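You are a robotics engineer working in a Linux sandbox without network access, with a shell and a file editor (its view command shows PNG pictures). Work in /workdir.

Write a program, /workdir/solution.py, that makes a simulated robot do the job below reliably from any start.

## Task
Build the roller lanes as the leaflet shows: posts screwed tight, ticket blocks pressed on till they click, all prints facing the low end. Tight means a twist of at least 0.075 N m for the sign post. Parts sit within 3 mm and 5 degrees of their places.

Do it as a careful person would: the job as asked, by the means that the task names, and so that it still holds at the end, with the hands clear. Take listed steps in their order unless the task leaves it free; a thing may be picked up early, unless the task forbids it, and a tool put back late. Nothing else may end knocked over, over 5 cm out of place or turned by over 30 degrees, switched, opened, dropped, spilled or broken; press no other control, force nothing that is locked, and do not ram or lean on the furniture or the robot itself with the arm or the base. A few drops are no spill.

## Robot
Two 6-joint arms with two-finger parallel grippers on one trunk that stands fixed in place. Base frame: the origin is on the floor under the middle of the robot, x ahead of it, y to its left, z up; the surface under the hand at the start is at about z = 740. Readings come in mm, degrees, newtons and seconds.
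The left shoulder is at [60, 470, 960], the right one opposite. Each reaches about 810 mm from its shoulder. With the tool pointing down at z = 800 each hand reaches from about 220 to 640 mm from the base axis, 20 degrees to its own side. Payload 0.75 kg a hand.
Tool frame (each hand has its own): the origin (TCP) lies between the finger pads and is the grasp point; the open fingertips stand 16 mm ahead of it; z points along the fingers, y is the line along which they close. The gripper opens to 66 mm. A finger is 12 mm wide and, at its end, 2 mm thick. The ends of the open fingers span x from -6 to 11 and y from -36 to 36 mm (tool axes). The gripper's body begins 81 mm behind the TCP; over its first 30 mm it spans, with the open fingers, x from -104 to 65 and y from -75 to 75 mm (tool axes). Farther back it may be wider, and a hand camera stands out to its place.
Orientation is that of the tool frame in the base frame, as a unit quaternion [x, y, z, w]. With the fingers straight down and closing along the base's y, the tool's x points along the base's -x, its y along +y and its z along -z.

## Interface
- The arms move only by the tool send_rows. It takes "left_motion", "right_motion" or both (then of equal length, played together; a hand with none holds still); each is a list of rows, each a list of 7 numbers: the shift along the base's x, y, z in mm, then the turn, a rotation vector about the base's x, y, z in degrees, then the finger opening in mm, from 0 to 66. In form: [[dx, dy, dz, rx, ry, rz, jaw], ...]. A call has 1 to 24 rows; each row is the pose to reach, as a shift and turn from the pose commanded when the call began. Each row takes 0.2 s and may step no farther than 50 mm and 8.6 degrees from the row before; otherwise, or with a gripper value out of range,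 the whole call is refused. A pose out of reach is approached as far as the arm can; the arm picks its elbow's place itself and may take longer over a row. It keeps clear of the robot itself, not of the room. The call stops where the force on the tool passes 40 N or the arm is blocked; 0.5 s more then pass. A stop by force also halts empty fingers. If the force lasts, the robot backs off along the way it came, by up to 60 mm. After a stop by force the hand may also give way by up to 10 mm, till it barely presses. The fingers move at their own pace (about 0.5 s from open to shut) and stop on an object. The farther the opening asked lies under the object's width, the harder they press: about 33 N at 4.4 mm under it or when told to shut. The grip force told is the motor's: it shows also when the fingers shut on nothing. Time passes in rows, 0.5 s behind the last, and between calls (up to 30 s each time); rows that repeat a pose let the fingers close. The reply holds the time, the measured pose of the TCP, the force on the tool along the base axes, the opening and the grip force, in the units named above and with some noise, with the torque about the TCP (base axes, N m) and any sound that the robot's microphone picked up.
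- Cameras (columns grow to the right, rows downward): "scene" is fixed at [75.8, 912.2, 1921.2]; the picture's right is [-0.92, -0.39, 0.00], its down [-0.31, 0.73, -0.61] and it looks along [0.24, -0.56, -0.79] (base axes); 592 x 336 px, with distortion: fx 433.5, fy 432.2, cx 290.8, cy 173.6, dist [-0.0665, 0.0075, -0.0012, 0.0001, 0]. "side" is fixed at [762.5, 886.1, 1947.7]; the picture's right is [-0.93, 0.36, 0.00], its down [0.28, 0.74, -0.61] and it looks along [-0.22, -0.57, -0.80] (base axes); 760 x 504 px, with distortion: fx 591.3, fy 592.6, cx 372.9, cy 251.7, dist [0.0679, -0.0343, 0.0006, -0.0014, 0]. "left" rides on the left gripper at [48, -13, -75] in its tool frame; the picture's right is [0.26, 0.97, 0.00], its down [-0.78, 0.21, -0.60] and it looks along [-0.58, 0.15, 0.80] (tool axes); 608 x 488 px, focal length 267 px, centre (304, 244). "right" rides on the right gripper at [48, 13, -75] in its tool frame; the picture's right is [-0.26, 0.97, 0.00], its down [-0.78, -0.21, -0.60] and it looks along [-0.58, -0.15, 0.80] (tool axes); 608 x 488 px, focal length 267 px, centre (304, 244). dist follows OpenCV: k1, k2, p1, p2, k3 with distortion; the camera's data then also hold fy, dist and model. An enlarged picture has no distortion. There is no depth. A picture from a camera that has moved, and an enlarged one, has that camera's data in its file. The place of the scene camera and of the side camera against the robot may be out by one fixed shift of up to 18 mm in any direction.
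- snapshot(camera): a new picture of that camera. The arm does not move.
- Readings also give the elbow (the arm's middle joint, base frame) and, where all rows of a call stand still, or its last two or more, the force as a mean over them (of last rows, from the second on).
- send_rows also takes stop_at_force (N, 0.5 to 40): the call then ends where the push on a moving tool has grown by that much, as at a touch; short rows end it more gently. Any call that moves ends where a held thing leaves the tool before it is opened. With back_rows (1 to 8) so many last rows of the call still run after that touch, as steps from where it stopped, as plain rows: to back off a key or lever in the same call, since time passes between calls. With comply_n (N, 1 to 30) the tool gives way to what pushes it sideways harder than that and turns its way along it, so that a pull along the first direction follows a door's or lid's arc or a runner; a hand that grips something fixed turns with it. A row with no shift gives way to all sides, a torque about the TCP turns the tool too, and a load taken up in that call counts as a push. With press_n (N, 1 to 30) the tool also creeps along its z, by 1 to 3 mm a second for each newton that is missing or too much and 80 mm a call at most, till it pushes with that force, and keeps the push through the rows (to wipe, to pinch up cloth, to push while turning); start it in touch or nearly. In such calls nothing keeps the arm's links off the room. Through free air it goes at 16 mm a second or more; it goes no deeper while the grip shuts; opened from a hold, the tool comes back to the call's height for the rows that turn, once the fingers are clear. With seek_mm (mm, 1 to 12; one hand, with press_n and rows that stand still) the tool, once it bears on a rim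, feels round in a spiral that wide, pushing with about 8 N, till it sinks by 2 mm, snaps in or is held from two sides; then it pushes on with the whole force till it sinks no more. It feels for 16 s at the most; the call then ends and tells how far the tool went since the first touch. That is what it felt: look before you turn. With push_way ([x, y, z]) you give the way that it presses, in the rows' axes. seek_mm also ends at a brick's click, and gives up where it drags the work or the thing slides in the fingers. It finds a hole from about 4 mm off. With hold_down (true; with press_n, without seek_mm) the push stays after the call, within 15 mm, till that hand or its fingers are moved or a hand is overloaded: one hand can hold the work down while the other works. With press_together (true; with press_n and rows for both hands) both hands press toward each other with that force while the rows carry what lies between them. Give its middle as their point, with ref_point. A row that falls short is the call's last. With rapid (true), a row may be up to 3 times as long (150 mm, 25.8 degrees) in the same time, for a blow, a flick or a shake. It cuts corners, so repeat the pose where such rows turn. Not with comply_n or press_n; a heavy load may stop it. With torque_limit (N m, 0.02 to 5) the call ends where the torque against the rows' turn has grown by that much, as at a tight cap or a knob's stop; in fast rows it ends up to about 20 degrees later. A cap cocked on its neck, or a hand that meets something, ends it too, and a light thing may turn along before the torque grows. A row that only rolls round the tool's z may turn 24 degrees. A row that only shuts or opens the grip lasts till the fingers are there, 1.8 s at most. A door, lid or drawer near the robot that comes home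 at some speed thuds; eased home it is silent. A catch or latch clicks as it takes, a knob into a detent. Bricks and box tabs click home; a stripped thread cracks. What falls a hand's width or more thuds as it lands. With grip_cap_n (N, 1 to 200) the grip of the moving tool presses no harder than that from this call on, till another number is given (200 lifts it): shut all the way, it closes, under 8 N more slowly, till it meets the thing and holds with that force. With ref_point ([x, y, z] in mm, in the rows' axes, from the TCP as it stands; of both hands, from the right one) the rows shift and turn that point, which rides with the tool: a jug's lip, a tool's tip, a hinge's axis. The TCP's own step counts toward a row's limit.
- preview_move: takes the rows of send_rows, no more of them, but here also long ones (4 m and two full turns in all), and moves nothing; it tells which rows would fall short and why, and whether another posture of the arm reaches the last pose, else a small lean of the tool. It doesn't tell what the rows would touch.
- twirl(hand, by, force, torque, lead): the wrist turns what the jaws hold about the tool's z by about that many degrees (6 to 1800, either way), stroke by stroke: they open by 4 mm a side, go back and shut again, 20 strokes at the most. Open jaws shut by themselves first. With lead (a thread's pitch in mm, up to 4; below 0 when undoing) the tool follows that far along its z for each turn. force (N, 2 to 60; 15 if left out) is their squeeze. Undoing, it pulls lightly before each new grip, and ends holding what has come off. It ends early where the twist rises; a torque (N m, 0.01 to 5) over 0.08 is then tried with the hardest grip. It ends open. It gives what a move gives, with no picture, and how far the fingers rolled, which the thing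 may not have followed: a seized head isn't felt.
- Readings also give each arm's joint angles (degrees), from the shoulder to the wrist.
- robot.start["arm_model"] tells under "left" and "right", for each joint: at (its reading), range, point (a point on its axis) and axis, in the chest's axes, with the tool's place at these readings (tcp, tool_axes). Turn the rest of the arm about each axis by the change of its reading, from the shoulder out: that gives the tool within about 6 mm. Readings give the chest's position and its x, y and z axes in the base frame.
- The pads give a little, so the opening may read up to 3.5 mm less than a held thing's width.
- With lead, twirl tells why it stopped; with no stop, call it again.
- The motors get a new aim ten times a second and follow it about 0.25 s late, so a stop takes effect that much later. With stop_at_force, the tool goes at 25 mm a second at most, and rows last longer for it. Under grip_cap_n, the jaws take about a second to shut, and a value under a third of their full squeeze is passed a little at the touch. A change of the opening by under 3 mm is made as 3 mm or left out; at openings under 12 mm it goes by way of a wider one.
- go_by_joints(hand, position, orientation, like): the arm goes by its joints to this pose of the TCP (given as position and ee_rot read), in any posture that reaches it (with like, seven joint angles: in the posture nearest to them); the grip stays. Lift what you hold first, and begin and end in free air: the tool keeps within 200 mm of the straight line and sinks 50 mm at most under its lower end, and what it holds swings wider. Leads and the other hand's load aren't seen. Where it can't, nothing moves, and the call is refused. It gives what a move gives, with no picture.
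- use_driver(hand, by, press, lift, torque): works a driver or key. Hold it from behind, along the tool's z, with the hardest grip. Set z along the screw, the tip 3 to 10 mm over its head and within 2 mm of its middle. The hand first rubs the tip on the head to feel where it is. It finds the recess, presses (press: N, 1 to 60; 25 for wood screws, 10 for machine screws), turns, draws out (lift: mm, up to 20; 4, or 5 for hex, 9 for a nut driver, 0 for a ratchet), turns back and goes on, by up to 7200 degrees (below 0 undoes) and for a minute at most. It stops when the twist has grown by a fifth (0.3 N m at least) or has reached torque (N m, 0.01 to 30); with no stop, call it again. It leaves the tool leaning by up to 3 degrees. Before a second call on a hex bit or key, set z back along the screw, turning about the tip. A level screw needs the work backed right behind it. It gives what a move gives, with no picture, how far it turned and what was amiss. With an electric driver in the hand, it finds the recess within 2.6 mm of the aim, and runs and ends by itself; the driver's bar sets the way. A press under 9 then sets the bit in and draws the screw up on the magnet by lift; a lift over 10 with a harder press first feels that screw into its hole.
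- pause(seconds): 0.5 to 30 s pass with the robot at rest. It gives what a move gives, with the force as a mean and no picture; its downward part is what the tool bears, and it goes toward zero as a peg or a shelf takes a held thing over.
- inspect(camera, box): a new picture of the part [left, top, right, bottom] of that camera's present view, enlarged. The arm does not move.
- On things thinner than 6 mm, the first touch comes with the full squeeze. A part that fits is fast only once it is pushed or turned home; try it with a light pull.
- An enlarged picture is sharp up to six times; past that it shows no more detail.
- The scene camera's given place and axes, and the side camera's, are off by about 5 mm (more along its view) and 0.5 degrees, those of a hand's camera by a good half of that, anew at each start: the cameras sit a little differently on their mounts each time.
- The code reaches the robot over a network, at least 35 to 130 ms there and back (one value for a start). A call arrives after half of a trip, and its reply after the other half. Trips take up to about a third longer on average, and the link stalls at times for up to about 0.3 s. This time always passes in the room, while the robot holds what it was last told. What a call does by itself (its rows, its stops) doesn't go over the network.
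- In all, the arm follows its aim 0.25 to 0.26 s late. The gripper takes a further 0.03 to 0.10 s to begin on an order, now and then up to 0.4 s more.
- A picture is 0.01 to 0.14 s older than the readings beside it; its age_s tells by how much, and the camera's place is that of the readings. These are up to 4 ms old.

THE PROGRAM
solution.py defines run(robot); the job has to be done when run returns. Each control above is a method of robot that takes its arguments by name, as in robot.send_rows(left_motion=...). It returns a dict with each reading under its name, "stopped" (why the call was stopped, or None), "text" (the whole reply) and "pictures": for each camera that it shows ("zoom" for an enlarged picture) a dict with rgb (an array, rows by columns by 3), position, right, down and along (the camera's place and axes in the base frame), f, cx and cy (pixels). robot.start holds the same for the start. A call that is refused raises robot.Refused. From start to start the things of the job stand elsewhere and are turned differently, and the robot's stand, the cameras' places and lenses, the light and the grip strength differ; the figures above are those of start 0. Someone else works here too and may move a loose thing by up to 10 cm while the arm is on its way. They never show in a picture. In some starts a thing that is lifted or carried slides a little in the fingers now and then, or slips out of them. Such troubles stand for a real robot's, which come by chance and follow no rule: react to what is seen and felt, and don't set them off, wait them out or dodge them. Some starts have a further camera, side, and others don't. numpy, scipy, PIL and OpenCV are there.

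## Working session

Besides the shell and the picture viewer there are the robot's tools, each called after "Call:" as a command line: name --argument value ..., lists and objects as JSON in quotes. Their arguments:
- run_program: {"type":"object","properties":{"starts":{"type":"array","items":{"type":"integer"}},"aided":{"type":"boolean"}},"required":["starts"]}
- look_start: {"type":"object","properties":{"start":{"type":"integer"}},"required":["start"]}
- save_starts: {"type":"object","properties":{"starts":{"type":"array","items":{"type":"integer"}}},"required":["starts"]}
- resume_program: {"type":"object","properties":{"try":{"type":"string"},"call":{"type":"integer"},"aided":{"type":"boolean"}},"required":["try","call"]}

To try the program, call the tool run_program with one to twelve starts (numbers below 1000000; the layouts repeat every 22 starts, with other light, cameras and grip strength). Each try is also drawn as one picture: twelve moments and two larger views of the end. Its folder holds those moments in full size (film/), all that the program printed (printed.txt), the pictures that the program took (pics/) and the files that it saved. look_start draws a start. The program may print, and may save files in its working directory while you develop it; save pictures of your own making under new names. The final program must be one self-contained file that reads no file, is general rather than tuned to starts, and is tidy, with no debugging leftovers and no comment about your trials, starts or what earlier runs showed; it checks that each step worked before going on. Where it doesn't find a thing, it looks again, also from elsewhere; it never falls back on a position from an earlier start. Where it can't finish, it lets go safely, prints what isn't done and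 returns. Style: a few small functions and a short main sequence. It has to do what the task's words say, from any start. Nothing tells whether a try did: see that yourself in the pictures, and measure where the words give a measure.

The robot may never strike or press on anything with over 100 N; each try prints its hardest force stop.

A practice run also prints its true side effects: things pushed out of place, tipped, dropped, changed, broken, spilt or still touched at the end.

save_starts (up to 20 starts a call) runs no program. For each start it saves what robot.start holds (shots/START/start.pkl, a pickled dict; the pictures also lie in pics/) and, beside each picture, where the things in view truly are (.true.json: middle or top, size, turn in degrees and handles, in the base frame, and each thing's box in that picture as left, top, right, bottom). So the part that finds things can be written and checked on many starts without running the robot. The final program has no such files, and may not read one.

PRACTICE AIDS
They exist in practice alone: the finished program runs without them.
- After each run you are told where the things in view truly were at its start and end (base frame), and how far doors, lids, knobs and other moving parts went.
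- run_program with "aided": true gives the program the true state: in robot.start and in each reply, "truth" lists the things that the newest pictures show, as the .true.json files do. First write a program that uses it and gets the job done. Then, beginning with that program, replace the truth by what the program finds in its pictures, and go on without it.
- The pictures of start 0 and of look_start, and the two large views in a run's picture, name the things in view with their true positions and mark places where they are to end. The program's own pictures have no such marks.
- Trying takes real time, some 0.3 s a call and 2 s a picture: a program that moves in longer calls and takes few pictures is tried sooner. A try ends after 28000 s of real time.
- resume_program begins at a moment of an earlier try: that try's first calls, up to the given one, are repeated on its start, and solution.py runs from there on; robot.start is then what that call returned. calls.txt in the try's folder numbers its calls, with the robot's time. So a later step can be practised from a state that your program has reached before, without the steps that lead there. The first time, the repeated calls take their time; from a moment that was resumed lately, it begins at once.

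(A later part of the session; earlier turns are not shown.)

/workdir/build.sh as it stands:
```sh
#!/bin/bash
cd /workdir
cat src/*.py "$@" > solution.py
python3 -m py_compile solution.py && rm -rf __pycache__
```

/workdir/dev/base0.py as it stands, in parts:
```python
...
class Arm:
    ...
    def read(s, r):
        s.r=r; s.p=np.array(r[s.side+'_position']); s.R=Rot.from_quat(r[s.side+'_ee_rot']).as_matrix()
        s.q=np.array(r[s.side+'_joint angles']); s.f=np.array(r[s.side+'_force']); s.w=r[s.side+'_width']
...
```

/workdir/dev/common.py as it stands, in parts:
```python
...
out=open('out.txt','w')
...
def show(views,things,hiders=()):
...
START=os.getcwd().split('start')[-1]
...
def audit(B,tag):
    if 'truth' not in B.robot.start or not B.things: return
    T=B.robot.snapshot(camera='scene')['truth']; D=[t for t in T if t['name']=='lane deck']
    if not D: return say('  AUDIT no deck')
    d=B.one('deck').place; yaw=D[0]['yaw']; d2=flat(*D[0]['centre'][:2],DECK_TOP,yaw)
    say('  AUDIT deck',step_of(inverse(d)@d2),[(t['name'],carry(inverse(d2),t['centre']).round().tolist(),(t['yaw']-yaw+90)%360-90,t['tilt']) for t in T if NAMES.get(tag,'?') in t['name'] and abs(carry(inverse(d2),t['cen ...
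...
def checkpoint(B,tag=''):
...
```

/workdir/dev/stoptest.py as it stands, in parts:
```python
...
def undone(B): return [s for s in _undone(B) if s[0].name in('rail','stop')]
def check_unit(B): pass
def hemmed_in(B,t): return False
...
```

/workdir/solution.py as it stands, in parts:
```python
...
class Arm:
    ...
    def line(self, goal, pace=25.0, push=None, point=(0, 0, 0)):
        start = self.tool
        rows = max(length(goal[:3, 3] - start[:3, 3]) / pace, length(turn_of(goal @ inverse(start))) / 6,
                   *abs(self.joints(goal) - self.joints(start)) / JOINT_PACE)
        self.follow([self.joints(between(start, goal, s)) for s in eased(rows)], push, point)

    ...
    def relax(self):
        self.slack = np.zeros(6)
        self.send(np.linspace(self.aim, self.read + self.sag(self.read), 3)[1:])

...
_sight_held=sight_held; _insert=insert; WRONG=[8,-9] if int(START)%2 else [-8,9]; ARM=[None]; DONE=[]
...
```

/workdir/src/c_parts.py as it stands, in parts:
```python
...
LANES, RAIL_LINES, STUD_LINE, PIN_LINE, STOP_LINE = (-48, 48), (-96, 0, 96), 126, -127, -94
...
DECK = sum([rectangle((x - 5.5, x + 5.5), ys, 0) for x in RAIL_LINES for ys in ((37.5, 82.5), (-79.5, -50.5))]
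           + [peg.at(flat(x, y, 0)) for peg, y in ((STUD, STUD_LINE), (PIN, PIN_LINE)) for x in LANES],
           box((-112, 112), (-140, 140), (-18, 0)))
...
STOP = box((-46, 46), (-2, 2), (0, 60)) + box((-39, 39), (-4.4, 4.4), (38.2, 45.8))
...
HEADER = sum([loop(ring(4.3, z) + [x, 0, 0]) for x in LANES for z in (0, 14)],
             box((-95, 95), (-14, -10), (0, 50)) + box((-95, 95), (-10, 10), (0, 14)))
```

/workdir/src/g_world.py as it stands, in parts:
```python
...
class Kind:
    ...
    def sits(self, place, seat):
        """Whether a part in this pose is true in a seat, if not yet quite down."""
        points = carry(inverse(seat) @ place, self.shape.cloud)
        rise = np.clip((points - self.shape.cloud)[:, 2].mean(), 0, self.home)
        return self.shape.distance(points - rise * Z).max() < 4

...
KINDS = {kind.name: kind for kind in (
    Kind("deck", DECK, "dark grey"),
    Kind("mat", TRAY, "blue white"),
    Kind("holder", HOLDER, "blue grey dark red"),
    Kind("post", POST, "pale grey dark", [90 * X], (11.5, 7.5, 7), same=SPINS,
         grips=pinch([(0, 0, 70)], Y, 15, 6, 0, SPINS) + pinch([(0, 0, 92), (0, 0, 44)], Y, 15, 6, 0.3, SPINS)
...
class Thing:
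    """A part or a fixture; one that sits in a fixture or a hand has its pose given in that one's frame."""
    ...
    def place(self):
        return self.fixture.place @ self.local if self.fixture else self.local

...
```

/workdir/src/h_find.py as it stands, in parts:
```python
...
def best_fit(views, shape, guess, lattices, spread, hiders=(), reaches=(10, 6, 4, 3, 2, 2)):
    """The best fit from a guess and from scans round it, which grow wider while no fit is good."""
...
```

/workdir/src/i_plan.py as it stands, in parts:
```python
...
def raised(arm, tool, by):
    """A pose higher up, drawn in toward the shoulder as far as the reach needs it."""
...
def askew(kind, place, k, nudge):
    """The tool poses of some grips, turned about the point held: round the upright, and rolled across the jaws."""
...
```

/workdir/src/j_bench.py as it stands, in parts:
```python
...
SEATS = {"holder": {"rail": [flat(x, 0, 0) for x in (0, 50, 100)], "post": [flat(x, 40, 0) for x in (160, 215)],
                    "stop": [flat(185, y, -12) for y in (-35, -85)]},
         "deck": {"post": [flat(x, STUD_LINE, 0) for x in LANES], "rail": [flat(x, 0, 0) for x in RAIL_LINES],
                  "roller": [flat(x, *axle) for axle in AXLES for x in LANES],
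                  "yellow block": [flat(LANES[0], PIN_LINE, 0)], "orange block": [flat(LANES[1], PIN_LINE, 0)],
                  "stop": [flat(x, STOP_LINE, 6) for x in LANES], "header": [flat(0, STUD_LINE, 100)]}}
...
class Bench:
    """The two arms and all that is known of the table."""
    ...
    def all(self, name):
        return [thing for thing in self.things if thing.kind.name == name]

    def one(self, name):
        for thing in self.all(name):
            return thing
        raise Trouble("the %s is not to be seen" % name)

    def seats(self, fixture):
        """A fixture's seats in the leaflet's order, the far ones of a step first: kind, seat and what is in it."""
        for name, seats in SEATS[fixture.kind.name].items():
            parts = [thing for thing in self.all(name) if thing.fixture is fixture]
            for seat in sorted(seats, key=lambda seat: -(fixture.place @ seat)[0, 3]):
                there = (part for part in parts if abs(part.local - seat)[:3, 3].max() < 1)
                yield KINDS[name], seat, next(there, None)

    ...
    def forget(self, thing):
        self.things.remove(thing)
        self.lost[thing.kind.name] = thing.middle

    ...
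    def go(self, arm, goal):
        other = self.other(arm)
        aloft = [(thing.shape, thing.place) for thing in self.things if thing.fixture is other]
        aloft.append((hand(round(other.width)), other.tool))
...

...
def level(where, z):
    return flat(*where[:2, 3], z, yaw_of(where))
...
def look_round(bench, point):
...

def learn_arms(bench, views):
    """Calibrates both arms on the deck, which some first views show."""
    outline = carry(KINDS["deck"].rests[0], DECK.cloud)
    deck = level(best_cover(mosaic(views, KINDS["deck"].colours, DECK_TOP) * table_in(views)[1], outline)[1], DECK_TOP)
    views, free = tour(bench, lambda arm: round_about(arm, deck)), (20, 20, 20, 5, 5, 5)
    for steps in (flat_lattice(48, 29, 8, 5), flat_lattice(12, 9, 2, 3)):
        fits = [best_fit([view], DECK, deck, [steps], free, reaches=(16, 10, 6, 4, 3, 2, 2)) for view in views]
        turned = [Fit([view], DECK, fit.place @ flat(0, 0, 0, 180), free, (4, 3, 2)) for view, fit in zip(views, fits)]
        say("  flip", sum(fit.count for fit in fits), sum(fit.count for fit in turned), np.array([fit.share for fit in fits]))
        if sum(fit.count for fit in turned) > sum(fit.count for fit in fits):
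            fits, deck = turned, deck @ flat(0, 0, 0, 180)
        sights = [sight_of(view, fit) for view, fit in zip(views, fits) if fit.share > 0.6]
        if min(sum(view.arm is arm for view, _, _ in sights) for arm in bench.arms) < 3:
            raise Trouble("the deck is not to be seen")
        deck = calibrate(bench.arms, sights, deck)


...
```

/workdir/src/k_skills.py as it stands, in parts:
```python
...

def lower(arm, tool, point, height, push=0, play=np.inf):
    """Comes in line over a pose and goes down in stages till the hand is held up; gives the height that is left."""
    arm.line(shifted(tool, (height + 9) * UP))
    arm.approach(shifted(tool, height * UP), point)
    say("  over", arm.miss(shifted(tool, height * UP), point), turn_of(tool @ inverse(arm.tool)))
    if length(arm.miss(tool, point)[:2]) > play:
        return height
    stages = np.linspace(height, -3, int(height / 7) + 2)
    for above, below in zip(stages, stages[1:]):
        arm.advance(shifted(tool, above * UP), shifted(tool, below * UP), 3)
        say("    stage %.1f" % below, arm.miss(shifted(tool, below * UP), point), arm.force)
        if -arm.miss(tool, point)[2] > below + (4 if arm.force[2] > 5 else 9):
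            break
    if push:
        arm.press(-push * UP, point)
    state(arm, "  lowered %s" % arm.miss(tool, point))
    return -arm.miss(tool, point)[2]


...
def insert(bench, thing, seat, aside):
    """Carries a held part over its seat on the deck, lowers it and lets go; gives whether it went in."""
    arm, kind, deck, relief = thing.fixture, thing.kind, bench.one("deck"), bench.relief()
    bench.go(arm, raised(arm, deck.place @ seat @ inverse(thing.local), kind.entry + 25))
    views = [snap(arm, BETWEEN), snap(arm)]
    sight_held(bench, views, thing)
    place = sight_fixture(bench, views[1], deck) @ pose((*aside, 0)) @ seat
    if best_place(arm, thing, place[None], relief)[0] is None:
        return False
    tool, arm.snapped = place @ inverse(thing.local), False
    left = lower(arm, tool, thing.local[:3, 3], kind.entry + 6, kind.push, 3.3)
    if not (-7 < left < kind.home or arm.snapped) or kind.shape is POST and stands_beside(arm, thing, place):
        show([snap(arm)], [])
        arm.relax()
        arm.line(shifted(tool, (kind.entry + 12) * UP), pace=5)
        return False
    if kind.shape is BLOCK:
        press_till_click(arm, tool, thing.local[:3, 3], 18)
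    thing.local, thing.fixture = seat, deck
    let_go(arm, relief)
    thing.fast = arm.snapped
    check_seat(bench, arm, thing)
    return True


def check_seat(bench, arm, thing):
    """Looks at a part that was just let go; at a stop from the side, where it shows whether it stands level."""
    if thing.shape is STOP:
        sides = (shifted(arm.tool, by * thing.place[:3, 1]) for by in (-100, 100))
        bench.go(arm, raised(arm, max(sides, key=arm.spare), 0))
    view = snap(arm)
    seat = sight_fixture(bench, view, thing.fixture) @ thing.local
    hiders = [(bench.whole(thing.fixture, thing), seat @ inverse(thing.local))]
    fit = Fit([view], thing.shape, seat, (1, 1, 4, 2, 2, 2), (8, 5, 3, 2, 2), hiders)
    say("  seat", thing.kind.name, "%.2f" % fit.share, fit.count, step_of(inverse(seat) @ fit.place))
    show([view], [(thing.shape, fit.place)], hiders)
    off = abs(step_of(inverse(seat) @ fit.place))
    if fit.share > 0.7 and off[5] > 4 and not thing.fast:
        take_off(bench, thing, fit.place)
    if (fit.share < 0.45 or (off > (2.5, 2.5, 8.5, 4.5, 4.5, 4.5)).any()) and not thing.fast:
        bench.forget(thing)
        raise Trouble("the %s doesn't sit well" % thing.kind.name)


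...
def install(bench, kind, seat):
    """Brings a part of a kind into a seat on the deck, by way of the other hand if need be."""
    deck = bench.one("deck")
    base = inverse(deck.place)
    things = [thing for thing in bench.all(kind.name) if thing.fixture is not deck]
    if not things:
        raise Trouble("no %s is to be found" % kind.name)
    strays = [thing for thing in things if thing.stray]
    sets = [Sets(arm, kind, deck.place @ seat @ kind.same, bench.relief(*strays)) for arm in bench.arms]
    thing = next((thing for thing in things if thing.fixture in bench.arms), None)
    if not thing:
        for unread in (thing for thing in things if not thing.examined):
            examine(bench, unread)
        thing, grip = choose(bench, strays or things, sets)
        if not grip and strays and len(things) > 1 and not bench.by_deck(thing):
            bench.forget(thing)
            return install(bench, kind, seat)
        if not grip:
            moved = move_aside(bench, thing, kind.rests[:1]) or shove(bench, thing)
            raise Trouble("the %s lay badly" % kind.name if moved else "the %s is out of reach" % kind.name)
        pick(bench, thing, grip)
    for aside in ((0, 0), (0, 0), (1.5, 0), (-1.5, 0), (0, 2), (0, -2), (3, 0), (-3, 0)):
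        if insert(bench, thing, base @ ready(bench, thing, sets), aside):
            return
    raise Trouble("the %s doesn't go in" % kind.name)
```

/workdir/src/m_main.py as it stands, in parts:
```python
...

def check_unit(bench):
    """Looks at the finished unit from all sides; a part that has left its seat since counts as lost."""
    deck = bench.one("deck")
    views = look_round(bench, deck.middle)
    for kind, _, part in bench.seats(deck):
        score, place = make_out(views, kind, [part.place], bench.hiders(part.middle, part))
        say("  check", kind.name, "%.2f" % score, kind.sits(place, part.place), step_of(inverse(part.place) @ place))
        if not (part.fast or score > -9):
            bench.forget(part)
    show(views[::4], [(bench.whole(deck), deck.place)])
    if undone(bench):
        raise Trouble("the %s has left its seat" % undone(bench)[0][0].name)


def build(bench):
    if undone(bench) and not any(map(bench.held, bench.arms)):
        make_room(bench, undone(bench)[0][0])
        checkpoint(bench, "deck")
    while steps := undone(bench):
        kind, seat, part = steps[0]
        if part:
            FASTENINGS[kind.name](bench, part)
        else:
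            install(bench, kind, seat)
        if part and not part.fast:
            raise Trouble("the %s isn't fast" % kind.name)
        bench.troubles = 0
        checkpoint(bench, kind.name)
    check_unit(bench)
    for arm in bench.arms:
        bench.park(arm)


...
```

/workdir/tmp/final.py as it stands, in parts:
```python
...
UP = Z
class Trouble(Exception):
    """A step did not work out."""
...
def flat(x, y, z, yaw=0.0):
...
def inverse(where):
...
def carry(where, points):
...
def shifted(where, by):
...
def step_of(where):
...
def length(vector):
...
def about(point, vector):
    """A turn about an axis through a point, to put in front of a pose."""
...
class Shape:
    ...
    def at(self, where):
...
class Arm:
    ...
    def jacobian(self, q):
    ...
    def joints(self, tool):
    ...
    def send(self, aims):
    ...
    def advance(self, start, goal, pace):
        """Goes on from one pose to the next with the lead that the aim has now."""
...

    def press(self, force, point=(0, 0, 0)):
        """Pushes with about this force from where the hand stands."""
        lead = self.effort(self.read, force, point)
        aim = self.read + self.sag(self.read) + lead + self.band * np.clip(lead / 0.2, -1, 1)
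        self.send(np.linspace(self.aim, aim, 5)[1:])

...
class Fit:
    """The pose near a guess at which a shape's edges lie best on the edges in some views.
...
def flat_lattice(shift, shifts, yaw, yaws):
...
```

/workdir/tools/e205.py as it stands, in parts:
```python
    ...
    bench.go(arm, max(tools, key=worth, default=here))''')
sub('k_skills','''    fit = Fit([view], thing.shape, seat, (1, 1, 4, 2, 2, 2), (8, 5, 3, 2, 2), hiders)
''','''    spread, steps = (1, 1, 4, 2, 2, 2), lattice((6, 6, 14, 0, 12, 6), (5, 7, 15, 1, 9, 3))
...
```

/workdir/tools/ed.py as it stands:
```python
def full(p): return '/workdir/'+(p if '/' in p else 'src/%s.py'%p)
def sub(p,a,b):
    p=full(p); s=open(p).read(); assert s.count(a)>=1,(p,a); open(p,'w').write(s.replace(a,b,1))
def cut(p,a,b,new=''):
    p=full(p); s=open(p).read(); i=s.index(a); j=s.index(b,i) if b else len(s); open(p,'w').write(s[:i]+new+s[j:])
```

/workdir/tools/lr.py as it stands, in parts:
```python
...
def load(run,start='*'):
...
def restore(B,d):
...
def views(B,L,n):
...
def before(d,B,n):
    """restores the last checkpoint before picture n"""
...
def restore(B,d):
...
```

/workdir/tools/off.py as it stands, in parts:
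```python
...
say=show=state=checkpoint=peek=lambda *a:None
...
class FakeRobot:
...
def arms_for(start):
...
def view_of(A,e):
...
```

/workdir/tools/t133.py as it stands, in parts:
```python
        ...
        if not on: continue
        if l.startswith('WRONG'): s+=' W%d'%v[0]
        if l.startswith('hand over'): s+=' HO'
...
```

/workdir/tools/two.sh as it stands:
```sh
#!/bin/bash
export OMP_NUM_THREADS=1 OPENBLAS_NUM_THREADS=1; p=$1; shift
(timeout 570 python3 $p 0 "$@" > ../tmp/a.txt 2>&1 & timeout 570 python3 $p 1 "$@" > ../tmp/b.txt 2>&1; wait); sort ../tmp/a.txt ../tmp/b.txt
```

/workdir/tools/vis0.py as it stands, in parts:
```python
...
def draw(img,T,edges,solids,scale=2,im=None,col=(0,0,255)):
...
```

```bash
cd /workdir/tools; cat > t134.py <<'EOF'
from lr import *
import re
def nums(s): return [float(x) for x in re.findall(r'-?\d+\.?\d*(?:e-?\d+)?',s)]
R=[]
for st in (110,111,120,121,124,126,127,129):
    d,B,L=load(46,st); S={e['n']:e['places'] for e in L if e['kind']=='show'}; nx=False
    for l in open(d+'/out.txt'):
        if 'AUDIT' in l and 'stop' in l: A=[(float(x),float(z),int(t)) for x,z,t in re.findall(r"stop', \[(\S+), \S+, (\S+)\], \S+, (\d+)",l)]
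        if 'seat stop' in l: nx=True
        if l.startswith('    [s') and nx:
            nx=False; n=int(nums(l)[0]); before(d,B,n); deck=S[n-1][0]; x=48*np.sign((inverse(deck)@S[n][0])[0,3])
            e=[e for e in L if e['kind']=='pic' and e['n']==n-1][0]; arm=B.arms[e['side']=='right']
            R.append(dict(name='%d s%d'%(st,n),e=e,arm={k:v for k,v in arm.__dict__.items() if k not in('robot','reply')},deck=deck,x=x,true=[a for a in A if a[0]*x>0][0],whole=[(t.kind.name,t.local) for t in B.things if t.fixture is B.one('deck')]))
pickle.dump(R,open('/workdir/tmp/t134.pkl','wb'))
EOF
python3 t134.py; cat > t135.py <<'EOF'
from lr import *
B=Bench(FakeRobot(0)); ims=[]
for r in pickle.load(open('/workdir/tmp/t134.pkl','rb')):
    A=B.arms[r['arm']['side']=='right']; A.__dict__.update(r['arm']); v=view_of({A.side:A},r['e'])
    seat=r['deck']@flat(r['x'],STOP_LINE,6); hid=[(sum((KINDS[n].shape.at(l) for n,l in r['whole']),DECK),r['deck'])]
    s='%-8s %s eye %s'%(r['name'],r['true'],(inverse(seat)@v.camera)[:3,3].round())
    for p in (0,-7,7):
        f=Fit([v],STOP,seat@about((0,0,42),p*Y),(3,.5,3,.5,5,.4),(8,5,3,2,2),hid); o=step_of(inverse(seat)@f.place)
        s+=' | %.2f %d x%.1f z%.1f p%.1f'%(f.share,f.count,o[0],o[2],o[4])
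        if p==0: ims.append(draw(v,[(STOP,f.place)],1,hiders=hid))
    print(s)
cv2.imwrite('/workdir/tmp/m.jpg',cv2.resize(np.vstack([np.hstack(ims[k:k+3]) for k in (0,3)]),None,fx=.75,fy=.75,interpolation=cv2.INTER_AREA))
EOF
python3 t135.py
```

```text
110 s30  (52.0, 34.0, 5) eye [ -17. -111.  202.] | 0.96 67 x3.2 z-2.3 p-5.3 | 0.49 35 x7.8 z-1.7 p-9.0 | 0.90 64 x1.9 z-2.3 p-4.6
110 s54  (-48.0, 36.0, 0) eye [  21. -111.  203.] | 0.93 79 x-0.3 z0.5 p-0.2 | 0.48 41 x4.6 z0.7 p-6.4 | 0.95 80 x-0.6 z0.6 p0.1
111 s23  (-45.0, 35.0, 7) eye [ 31.  89. 201.] | 0.42 49 x0.9 z0.4 p-1.3 | 0.80 93 x6.1 z-0.7 p-7.3 | 0.31 36 x-2.4 z-0.4 p3.4
111 s31  (-48.0, 36.0, 0) eye [ 49.  90. 194.] | 0.84 98 x0.1 z0.6 p0.1 | 0.87 100 x2.4 z0.8 p0.0 | 0.82 94 x-0.8 z0.5 p0.4
111 s71  (45.0, 34.0, 6) eye [-86. 110. 168.] | 0.34 39 x-1.3 z-1.0 p0.9 | 0.33 39 x3.8 z-0.5 p-5.2 | 0.30 35 x-4.1 z-0.1 p6.6
111 s79  (45.0, 34.0, 6) eye [ 28.  87. 203.] | 0.38 43 x0.3 z0.9 p-1.2 | 0.42 48 x1.6 z1.3 p-2.8 | 0.81 94 x-3.2 z-1.0 p5.3
111 s87  (48.0, 36.0, 0) eye [ 27.  89. 203.] | 0.96 113 x-1.0 z0.8 p0.1 | 0.98 113 x0.8 z0.7 p-0.2 | 0.97 112 x-1.6 z0.8 p0.4
120 s40  (45.0, 33.0, 5) eye [ -1. -88. 201.] | 0.92 103 x-4.1 z-1.8 p4.8 | 0.29 33 x3.3 z0.4 p-4.0 | 0.39 44 x-7.9 z-0.3 p9.4
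120 s63  (-49.0, 36.0, 0) eye [ -29. -111.  198.] | 0.96 98 x-1.6 z0.8 p0.4 | 0.92 94 x-1.1 z0.8 p0.0 | 0.94 96 x-2.0 z0.7 p0.7
121 s47  (47.0, 36.0, 0) eye [-98. -90. 142.] | 0.65 39 x-1.4 z-0.0 p-0.0 | 0.55 34 x5.1 z0.1 p-0.1 | 0.42 25 x-4.8 z-0.1 p4.7
121 s54  (-46.0, 35.0, 6) eye [-29. 108. 200.] | 0.80 85 x5.2 z-0.1 p-6.4 | 0.81 86 x5.4 z-0.2 p-6.7 | 0.38 39 x-5.2 z-0.4 p7.6
124 s40  (-50.0, 36.0, 1) eye [-12. -83. 205.] | 0.82 86 x-1.4 z0.8 p-0.0 | 0.79 83 x5.1 z0.8 p-0.1 | 0.84 87 x-1.8 z0.6 p0.4
124 s47  (51.0, 33.0, 5) eye [-17. -87. 197.] | 0.91 106 x2.0 z0.2 p0.1 | 0.92 108 x2.6 z0.4 p-0.3 | 0.88 104 x-5.0 z0.3 p0.1
126 s49  (49.0, 36.0, 0) eye [ -0. 109. 203.] | 0.93 88 x1.1 z0.5 p-0.2 | 0.95 88 x2.4 z0.6 p-0.5 | 0.96 92 x-0.2 z0.4 p0.3
126 s82  (-48.0, 36.0, 0) eye [ -47. -112.  193.] | 0.85 100 x0.3 z0.4 p0.2 | 0.84 98 x0.9 z0.4 p-0.2 | 0.85 99 x-0.0 z0.3 p0.4
127 s65  (-47.0, 36.0, 0) eye [ 100. -110.  140.] | 0.63 65 x0.7 z0.1 p-0.0 | 0.40 40 x3.6 z0.4 p-3.0 | 0.46 49 x-3.3 z0.4 p3.7
127 s90  (49.0, 36.0, 0) eye [ -63. -115.  188.] | 0.77 96 x-0.1 z0.3 p0.2 | 0.78 97 x0.2 z0.3 p-0.1 | 0.84 101 x-0.7 z0.2 p0.6
129 s23  (51.0, 33.0, 5) eye [  25. -112.  205.] | 0.97 95 x4.5 z-3.1 p-5.6 | 0.45 45 x8.8 z-1.3 p-10.5 | 0.39 39 x-3.3 z-1.1 p3.7
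```

View /workdir/tmp/m.jpg

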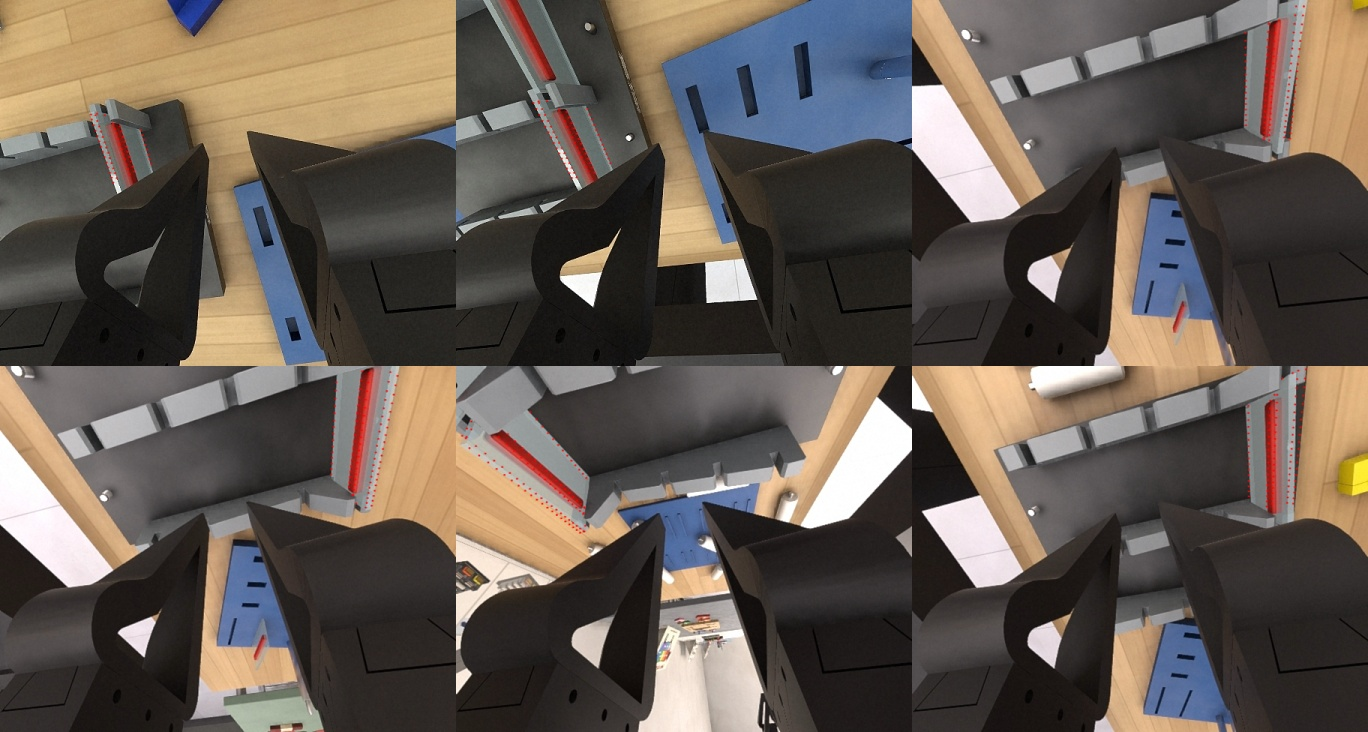

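```bash
cd /workdir/tools; python3 ss.py 46:124 488 40 46 47; grep -n "s04[3-7]" -B3 ../runs/046_start124/out.txt | grep -v stage | cut -c1-200 | tail -14; tail -3 ../runs/046_start124/out.txt
```

```text
224-  has it F [ 5.  -2.5  7.2] M [0.1, 0.08, -0.12] w 7.8 29.7  
225-insert left 0.3
226-  held stop 0.84 386 [ 0.97 -0.06  0.24 -1.5   0.91 -0.1 ]
227:    [s044]
228-WRONG 9
229-  fixture deck 1 0.89 296 [ 0.51  0.44  1.49  0.23 -0.17 -0.03]
230:    [s045]
--
241-  lowered [ 1.33  0.7  -1.78] F [ 2.5 -1.   5.9] M [0.31, 0.17, -0.03] w 7.8 30.3  
242-  AUDIT deck [-4.39 -0.16  0.    0.    0.    0.76] [('front stop', [-53.0, -94.0, 34.0], 0.0, 5), ('front stop', [51.0, -95.0, 33.0], 0.0, 5)]
243-  fixture deck 1 0.58 184 [-5.41 -5.13  0.48  0.12 -0.06  3.03]
244:    [s046]
245-  seat stop 0.87 107 [-0.04 -0.3   4.79  2.76 -0.71 -0.78]
246:    [s047]
  AUDIT deck [ 1.29  4.91  0.    0.    0.   -2.27] [('front stop', [-53.0, -94.0, 34.0], 0.0, 5), ('front stop', [51.0, -95.0, 33.0], 0.0, 5)]
== call 407 clock 698.2 real 777 stop
DONE troubles 0
```

View /workdir/tmp/m.jpg

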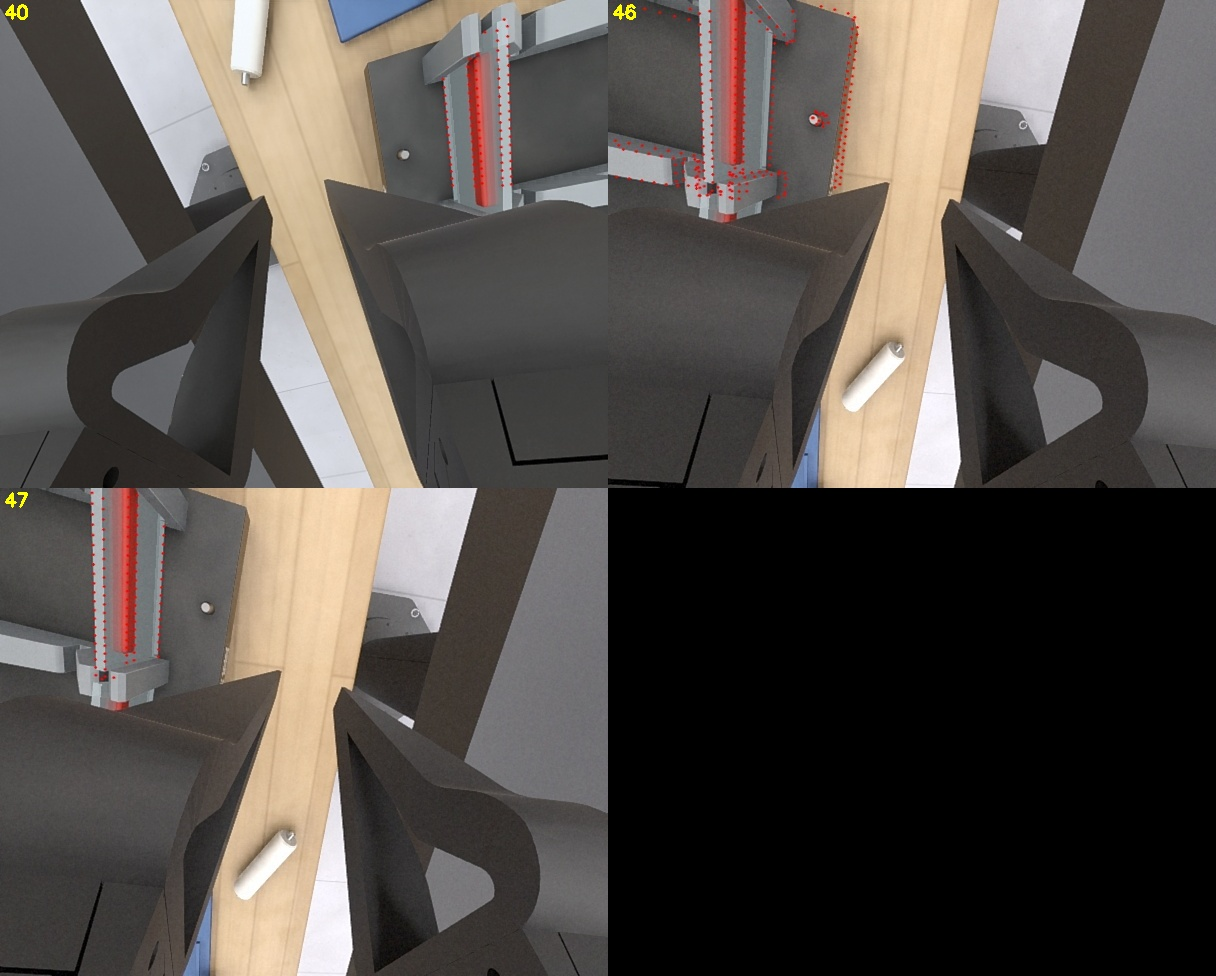

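```bash
cd /workdir/tools; ls ../runs/04*/stray*.pkl ../runs/03[6-9]*/stray*.pkl | sed 's/..\/runs\///; s/_start/:/; s/\/stray/:/; s/.pkl//' | tr '\n' ' '; cat > t136.py <<'EOF'
from lr import *
import sys
for a in sys.argv[2:][int(sys.argv[1])::2]:
    run,st,n=map(int,a.split(':')); d,B,L=load(run,st); restore(B,d+'/stray%03d.pkl'%n); V=views(B,L,n)[-10:]; del L
    deck=B.one('deck'); t0=time.time()
    if 'stop' in B.lost and len(B.all('stop'))<2:
        B.things.append(Thing(KINDS['stop'],min(SEATS['deck']['stop'],key=lambda s:length((deck.place@s)[:3,3]-B.lost['stop'])),deck))
    whole=B.whole(deck); sh=[]
    for view in V:
        fit=best_fit([view],whole,deck.place,[flat_lattice(9,9,2,3)],(2,2,2,.6,.6,.8)); sh.append(fit.share)
        view.read=view.arm.joints(deck.place@inverse(fit.place)@view.tool)-view.arm.offsets
    print(a,' ',np.array(sh))
    for kind,_,part in B.seats(deck):
        if part:
            fit=Fit(V,part.shape,part.place,(3,3,3,4,4,4),(8,5,3,2,2),[(B.whole(deck,part),deck.place)])
            print(a,'%-6s %.2f %4d'%(kind.name[:6],fit.share,fit.count),kind.sits(fit.place,part.place),step_of(inverse(part.place)@fit.place).round(1))
    print(a,'time %.0f'%(time.time()-t0))
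EOF
./two.sh t136.py $(ls ../runs/046_start111/stray*.pkl | sed 's/..\/runs\///; s/_start/:/; s/\/stray/:/; s/.pkl//')
```

```text
036:49:038 036:49:042 036:52:001 036:52:027 036:52:028 036:56:118 036:56:124 037:63:112 037:71:073 037:71:077 037:71:101 037:78:075 039:73:076 039:73:108 039:93:027 039:93:030 040:71:001 040:73:046 040:93:127 041:74:104 041:74:125 041:74:130 041:79:025 041:82:001 042:88:127 042:90:014 042:90:028 042:90:032 042:90:035 044:101:057 044:102:001 045:82:001 045:98:027 046:111:026 046:111:074 046:111:082 046:111:026   [0.82 0.86 0.85 0.81 0.82 0.84 0.78 0.81 0.8  0.85]
046:111:026 rail   0.84 1093 True [-0.1  0.  -0.   0.   0.1 -0.1]
046:111:026 rail   0.84 1202 True [ 0.1  0.3  0.1 -0.   0.   0.1]
046:111:026 rail   0.85 1020 True [ 0.2 -0.2  0.1 -0.  -0.3  0.1]
046:111:026 stop   0.87  508 False [ 5.8 -0.6 -0.5 -1.  -6.7  0.1]
046:111:026 time 4
046:111:074   [0.85 0.88 0.87 0.86 0.8  0.82 0.81 0.78 0.83 0.81]
046:111:074 rail   0.83 1192 True [ 0.3 -0.2  0.4  0.1 -1.  -0.2]
046:111:074 rail   0.85  972 True [ 0.1  0.1  0.2  0.   0.3 -0.4]
046:111:074 rail   0.85 1216 True [ 0.1  0.2 -0.   0.  -0.1  0.2]
046:111:074 stop   0.87  467 True [-1.5 -0.2  0.  -0.1 -0.2  0.1]
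046:111:074 stop   0.89  527 False [-5.5  0.2 -1.8  0.2  5.5  0.2]
046:111:074 time 5
046:111:082   [0.82 0.84 0.84 0.82 0.82 0.81 0.82 0.81 0.82 0.83]
046:111:082 rail   0.83 1107 True [-0.  -0.1  0.   0.1  0.1 -0.4]
046:111:082 rail   0.83 1166 True [ 0.2 -0.3  0.3  0.1 -0.9 -0.2]
046:111:082 rail   0.83 1204 True [ 0.2  0.2 -0.   0.1 -0.1  0.3]
046:111:082 stop   0.84  443 True [-1.2 -0.3 -0.1 -0.1 -0.3  0.1]
046:111:082 stop   0.88  456 False [-4.7 -0.2 -1.9 -0.5  5.   0.2]
046:111:082 time 5
```

```bash
cd /workdir/tools; ./two.sh t136.py 41:74:125 42:88:127 40:93:127 39:73:108 | cut -c1-90
```

```text
39:73:108   [0.84 0.84 0.83 0.85 0.83 0.72 0.74 0.77 0.71 0.75]
39:73:108 orange 0.83  260 True [ 0.4  0.1 -0.6 -0.9 -0.2 -0.6]
39:73:108 post   0.74  213 True [ 0.1 -0.3 -0.  -0.1 -0.1 -1.7]
39:73:108 post   0.77  223 True [-0.4  0.2 -0.2  0.1  0.2  1.6]
39:73:108 rail   0.75 1014 True [-0.3 -0.6  0.   0.2  0.1  0.1]
39:73:108 rail   0.77 1021 True [ 0.4 -0.3 -0.1  0.1 -0.5 -0.2]
39:73:108 rail   0.80 1137 True [-0.4  0.1 -0.1  0.2  0.5  0.2]
39:73:108 roller 0.86  279 True [1.4 0.9 1.1 1.4 0.  0.1]
39:73:108 roller 0.86  290 True [-0.1  0.2  0.9  0.1 -0.1 -0.4]
39:73:108 roller 0.86  290 True [-0.5  0.1  1.   0.7 -0.   0.1]
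39:73:108 roller 0.86  303 True [-0.4 -0.3  1.1  2.1 -0.4 -0.4]
39:73:108 roller 0.87  296 True [ 0.7 -0.7  0.9  1.6 -0.2 -0.3]
39:73:108 roller 0.88  292 True [-0.3 -0.4  1.  -1.3 -0.   0.2]
39:73:108 roller 0.89  264 True [-1.8  0.4  0.9 -0.2 -0.2  0.2]
39:73:108 roller 0.90  277 True [-0.7 -0.1  1.3  0.1 -0.1 -0.4]
39:73:108 time 18
39:73:108 yellow 0.86  264 True [ 0.7 -0.1 -1.  -1.2 -0.2  0.3]
40:93:127   [0.87 0.83 0.83 0.78 0.86 0.73 0.82 0.8  0.82 0.74]
40:93:127 post   0.82  212 True [-0.4 -0.1  0.1 -0.1  0.1 -0.4]
40:93:127 post   0.86  207 True [ 0.  -0.1  0.1 -0.  -0.2 -0.1]
40:93:127 rail   0.78  970 True [ 0.1  0.4 -0.  -0.1 -0.2  0. ]
40:93:127 rail   0.80 1092 True [ 0.1  0.3 -0.2 -0.   0.   0.2]
40:93:127 rail   0.82 1115 True [-0.1  0.2 -0.1 -0.1  0.2  0.1]
40:93:127 roller 0.87  263 True [-1.1  0.3  0.8  0.6 -0.5  0. ]
40:93:127 roller 0.88  252 True [ 0.3  0.6  0.4  0.   0.1 -0. ]
40:93:127 roller 0.88  253 True [ 1.5 -0.2  0.9 -1.8  0.1  0. ]
40:93:127 roller 0.88  290 True [-0.5 -0.   1.1  0.1 -0.2 -0. ]
40:93:127 roller 0.89  298 True [ 0.4  0.2  0.7 -0.3  0.3  0. ]
40:93:127 roller 0.89  310 True [-0.9  0.3  0.9  0.1 -0.1 -0.3]
40:93:127 roller 0.90  277 True [-0.1 -0.5  0.9 -0.   0.3  0. ]
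40:93:127 roller 0.92  289 True [-0.7 -0.2  0.8  0.1 -0.4  0.3]
40:93:127 time 18
40:93:127 yellow 0.24   87 True [-1.3 -3.2  1.  -4.2  0.2  0.4]
41:74:125   [0.84 0.   0.83 0.85 0.78 0.86 0.82 1.   0.95 0.  ]
41:74:125 orange 0.87   47 True [ 0.   0.2  0.6 -1.3  0.8 -4.4]
41:74:125 post   0.80  118 True [-0.3 -0.1 -0.4 -0.   0.  -0.1]
41:74:125 post   0.81   25 True [-0.2 -0.5  0.  -0.4  0.1  0.1]
41:74:125 rail   0.78  183 True [-0.4 -0.3 -0.   0.2  0.4 -0.2]
41:74:125 rail   0.83  458 True [ 0.6 -0.2  0.2  0.  -0.6 -0. ]
41:74:125 rail   0.87  105 True [-0.6  0.2 -1.1  0.1  0.1 -0.1]
41:74:125 roller 0.82   36 True [-0.9 -0.5  0.6  0.1 -0.2  0.1]
41:74:125 roller 0.87   47 True [ 0.5  0.2 -0.1  0.1  0.  -0.7]
41:74:125 roller 0.88   38 True [-0.6 -0.1  0.4 -0.  -0.2 -0.3]
41:74:125 roller 0.88   82 True [-0.3 -0.3  0.6  0.3 -0.5  0.2]
41:74:125 roller 0.90   84 True [-0.   0.5  0.  -0.  -1.2  0.2]
41:74:125 roller 0.90  109 True [-1.5 -0.8  0.5  1.4 -0.4  0.8]
41:74:125 roller 0.93  103 True [-0.4  0.5  0.6  0.   0.5  0.3]
41:74:125 roller 0.94   30 True [-0.1 -0.1  0.3 -0.1 -1.4 -0.5]
41:74:125 stop   0.67   56 True [-0.4 -0.1 -1.9 -0.3 -0.5  0.1]
41:74:125 stop   0.68   41 True [ 0.6 -0.1 -0.2 -0.6  0.5  0.2]
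41:74:125 time 6
41:74:125 yellow 0.88   50 True [ 0.1 -0.1  0.7 -0.9  0.9 -0.4]
42:88:127   [0.88 0.88 0.86 0.87 0.86 0.88 0.86 0.85 0.86 0.82]
42:88:127 orange 0.83  341 True [ 0.2  0.1 -0.3 -1.2 -0.3  1.1]
42:88:127 post   0.84   76 True [-0.1 -0.1 -0.  -0.1  0.1 -0.1]
42:88:127 post   0.87  177 True [-0.4 -0.1 -0.3 -0.   0.3  0.5]
42:88:127 rail   0.84  932 True [ 0.3  0.   0.1 -0.1 -0.3 -0.2]
42:88:127 rail   0.85 1030 True [-0.1  0.1 -0.1 -0.1  0.   0.2]
42:88:127 rail   0.89  811 True [ 0.2 -0.1 -0.1 -0.1 -0.5  0.3]
42:88:127 roller 0.86  257 True [-0.6  0.5  0.5  1.4 -0.  -0. ]
42:88:127 roller 0.87  247 True [-0.2  0.1  0.6 -0.7  0.1 -0. ]
42:88:127 roller 0.87  294 True [ 0.1  0.4  0.9 -0.9 -0.1 -0.1]
42:88:127 roller 0.87  304 True [-0.3  0.3  0.7  0.3 -0.2 -0.1]
42:88:127 roller 0.88  214 True [-0.1 -0.1  0.9 -1.2 -0.1 -0.1]
42:88:127 roller 0.89  223 True [ 0.5 -0.2  0.4  1.3  0.2  0.3]
42:88:127 roller 0.90  212 True [-0.4 -0.1  0.3 -0.4  0.2  0.2]
42:88:127 roller 0.95  128 True [ 1.   0.   1.   0.  -0.1  0.2]
42:88:127 stop   0.92  476 True [-1.1 -0.5 -0.1 -0.2 -0.   0. ]
42:88:127 stop   0.94  602 True [ 0.9 -0.4 -0.  -0.2  0.   0. ]
42:88:127 time 20
42:88:127 yellow 0.88  388 True [ 0.2  0.2 -0.2 -0.6 -0.4  0.1]
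```

```bash
cd /workdir/tools; python3 - <<'EOF'
from ed import *
sub('k_skills','''    """Looks at a part that was just let go; at a stop from the side, where it shows whether it stands level."""
    if thing.shape is STOP:
        sides = (shifted(arm.tool, by * thing.place[:3, 1]) for by in (-100, 100))
        bench.go(arm, raised(arm, max(sides, key=arm.spare), 0))
''','')
cut('m_main','def check_unit','def build','''def check_unit(bench):
    """Looks at the unit from all sides; a loose part that isn't true in its seat counts as lost."""
    deck = bench.one("deck")
    views = [aligned(view, bench.whole(deck), deck.place) for view in look_round(bench, deck.middle)]
    parts = [part for _, _, part in bench.seats(deck) if part and not part.fast]
    for part in parts:
        hiders = [(bench.whole(deck, part), deck.place)]
        fit = Fit(views, part.shape, part.place, (3, 3, 3, 4, 4, 4), (8, 5, 3, 2, 2), hiders)
        say("  check", part.kind.name, "%.2f" % fit.share, fit.count, step_of(inverse(part.place) @ fit.place))
        if fit.share < 0.55 or not part.kind.sits(fit.place, part.place):
            bench.forget(part)
    show(views[::4], [(bench.whole(deck), deck.place)])
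    if askew := [part.kind.name for part in parts if part not in bench.things]:
        raise Trouble("the %s doesn't sit well" % askew[0])


''')
sub('m_main','askew := ','names := '); sub('m_main','askew[0]','names[0]')
sub('m_main','''        bench.troubles = 0
        checkpoint(bench, kind.name)
    check_unit(bench)
''','''        if kind.shape in (STOP, HEADER):
            check_unit(bench)
        bench.troubles = 0
        checkpoint(bench, kind.name)
''')
sub('j_bench','''def learn_arms''','''def aligned(view, shape, place):
    """The same view without the arm's error, which a shape in a known pose tells."""
    fit = best_fit([view], shape, place, [flat_lattice(9, 9, 2, 3)], (2, 2, 2, 0.6, 0.6, 0.8))
    view.read = view.arm.joints(place @ inverse(fit.place) @ view.tool) - view.arm.offsets
    return view


def learn_arms''')
sub('k_skills','''    strays = [thing for thing in things if thing.stray]
''','''    strays = [thing for thing in things if thing.stray]
    strays = sorted(strays, key=lambda stray: length(carry(base, stray.middle) - seat[:3, 3]))[:1]
''')
sub('d_arm','''    def press(self''','''    def weave(self, start, goal, way):
        """Advances slowly while all joints but the stiff shoulder sway the hand to and fro by some way."""
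        sway = np.linalg.pinv(self.jacobian(self.read) * [1, 0, 1, 1, 1, 1]) @ np.r_[way, 0, 0, 0]
        shares = np.linspace(0, 1, 25)[:, None]
        steps = shares * (self.joints(goal) - self.joints(start)) + np.sin(6 * np.pi * shares) * sway
        aims = np.array(self.aims(self.read + self.offsets + steps))
        self.send(self.aim + aims[1:] - aims[0])

    def press(self''')
sub('k_skills','''def lower(arm, tool, point, height, push=0, play=np.inf):
    """Comes in line over a pose and goes down in stages till the hand is held up; gives the height that is left."""
''','''def lower(arm, tool, point, height, push=0, play=np.inf, sway=None):
    """Comes in line over a pose and goes down in stages till the hand is held up; gives the height that is left.

    With a sway it weaves near the end, so that a close fit finds its gap before it bears on an edge.
    """
''')
sub('k_skills','''        arm.advance(shifted(tool, above * UP), shifted(tool, below * UP), 3)
''','''        if sway is not None and 0 < below < 12:
            arm.weave(shifted(tool, above * UP), shifted(tool, below * UP), sway)
        else:
            arm.advance(shifted(tool, above * UP), shifted(tool, below * UP), 3)
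''')
sub('k_skills','''    left = lower(arm, tool, thing.local[:3, 3], kind.entry + 6, kind.push, 3.3)
''','''    sway = 3 * place[:3, 0] if kind.shape is STOP else None
    left = lower(arm, tool, thing.local[:3, 3], kind.entry + 6, kind.push, 3.3, sway)
''')
EOF
cat > t137.py <<'EOF'
from off import *
A=arms_for(0); seen=set()
for r in pickle.load(open('/workdir/tmp/t130.pkl','rb')):
    if 'low' not in r or r['k']!=0 or r['run'][:3]=='045': continue
    a=A[r['side']]; tool=shifted(r['tool'],-60*UP); q=a.joints(tool); J=a.jacobian(q); way=3*r['deck'][:3,0]
    sw=np.linalg.pinv(J*[1,0,1,1,1,1])@np.r_[way,0,0,0]; d=J@sw; R=r['deck'][:3,:3].T
    if len(seen)<26 and (k:=(round(q[4]/8),round(q[3]/20))) not in seen: seen.add(k); print(r['run'],q.round(),sw,(R@d[:3]).round(1),(R@d[3:]).round(1))
EOF
python3 t137.py
```

```text
041_start72 [ 52.  38.  76.   1.  66. 137.] [-0.23  0.    0.02 -0.    0.55 -0.23] [ 2.9  0.1 -0.1] [-0.4 -0.4  0. ]
041_start74 [ 53.  28.  95.  -1.  56. -39.] [-0.25 -0.    0.03  0.    0.56 -0.25] [ 2.9  0.1 -0.1] [-0.4 -0.5 -0. ]
041_start74 [ 60.  43.  69.   0.  69. -34.] [-0.18 -0.    0.02 -0.    0.64 -0.18] [ 2.8  0.1 -0.1] [-0.4 -0.5  0. ]
041_start77 [  56.   59.   42.  -28.   64. -115.] [-0.28  0.    0.06  0.05 -0.66 -0.24] [ 2.9 -0.1  0. ] [ 0.4 -0.2  0.2]
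041_start80 [ 55.  48.  60.  13.  54. 146.] [-0.18 -0.   -0.13  0.04  0.96 -0.17] [ 2.8  0.1 -0.1] [-0.4 -0.7  0.2]
041_start93 [ 39.  63.  45.  54.  47. -79.] [ 0.35 -0.    0.05 -0.04 -0.91  0.21] [2.9 0.2 0.1] [-0.4 -0.1 -0.5]
041_start93 [ 38.  57.  44.  18.  68. 124.] [ 0.25 -0.    0.06 -0.04 -0.65  0.24] [2.9 0.1 0. ] [-0.4 -0.3 -0.2]
042_start83 [ 60.  61.  43.  26.  42. -41.] [-0.24 -0.   -0.3   0.03  1.31 -0.12] [ 2.7  0.2 -0.1] [-0.5 -0.7  0.4]
042_start92 [ 64.  51.  54.  -1.  76. -27.] [-0.14  0.    0.01 -0.    0.68 -0.14] [ 2.8  0.1 -0.1] [-0.3 -0.6 -0. ]
043_start98 [ 60.  53.  55.  22.  46. -43.] [-0.24 -0.   -0.21  0.06  1.12 -0.18] [ 2.7  0.2 -0.1] [-0.5 -0.6  0.3]
044_start128 [ 42.  62.  40.  34.  55. -61.] [ 0.28  0.    0.11 -0.06 -0.85  0.21] [2.9 0.2 0. ] [-0.4 -0.3 -0.3]
```

```bash
cd /workdir; cat > dev/stoptest.py <<'EOF'
_undone=undone
def undone(B): return [s for s in _undone(B) if s[0].name in('rail','stop')]
def hemmed_in(B,t): return False
class Out(Exception): pass
_insert=insert; _let_go=let_go; _sight_held=sight_held; ARM=[0]; DONE=[]
def no_go(arm,relief): raise Out()
def sight_held(B,views,thing):
    _sight_held(B,views,thing)
    if ARM[0]: say('WRONG',ARM[0]); thing.local=thing.local@about((0,0,42),ARM[0]*Y)
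def insert(B,thing,seat,aside):
    global let_go
    if thing.kind.name=='stop' and seat[0,3] not in DONE:
        arm=thing.fixture; DONE.append(seat[0,3])
        for dx in (0,2,-2):
            say('TRIAL',dx); let_go=no_go; keep=[]
            _sf=sight_fixture
            def sf(*a): keep.append(thing.local); return _sf(*a)
            globals()['sight_fixture']=sf
            try: _insert(B,thing,seat,(dx,0))
            except Out:
                thing.local,thing.fixture=keep[0],arm
                audit(B,'stop'); arm.relax(); arm.line(shifted(arm.tool,60*UP),pace=5)
            finally: let_go=_let_go; globals()['sight_fixture']=_sf
            audit(B,'rail')
        if len(DONE)==2: ARM[0]=9 if int(START)%2 else -9
    try: return _insert(B,thing,seat,aside)
    finally: ARM[0]=0
EOF
sed -i 's/seat\[0,3\] not in DONE/round(seat[0,3]) not in DONE/; s/DONE.append(seat\[0,3\])/DONE.append(round(seat[0,3]))/' dev/stoptest.py
sed -i "s/        if l.startswith('WRONG')/        if l.startswith('TRIAL'): s+=' T%d'%v[0]\n        if 'check stop' in l: s+=' CK %.2f p%.0f'%(v[0],v[6])\n        if l.startswith('WRONG')/" tools/t133.py
./build.sh dev/common.py dev/stoptest.py; python3 -c "import ast;ast.parse(open('/workdir/solution.py').read())"
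```

```text
(no output)
```

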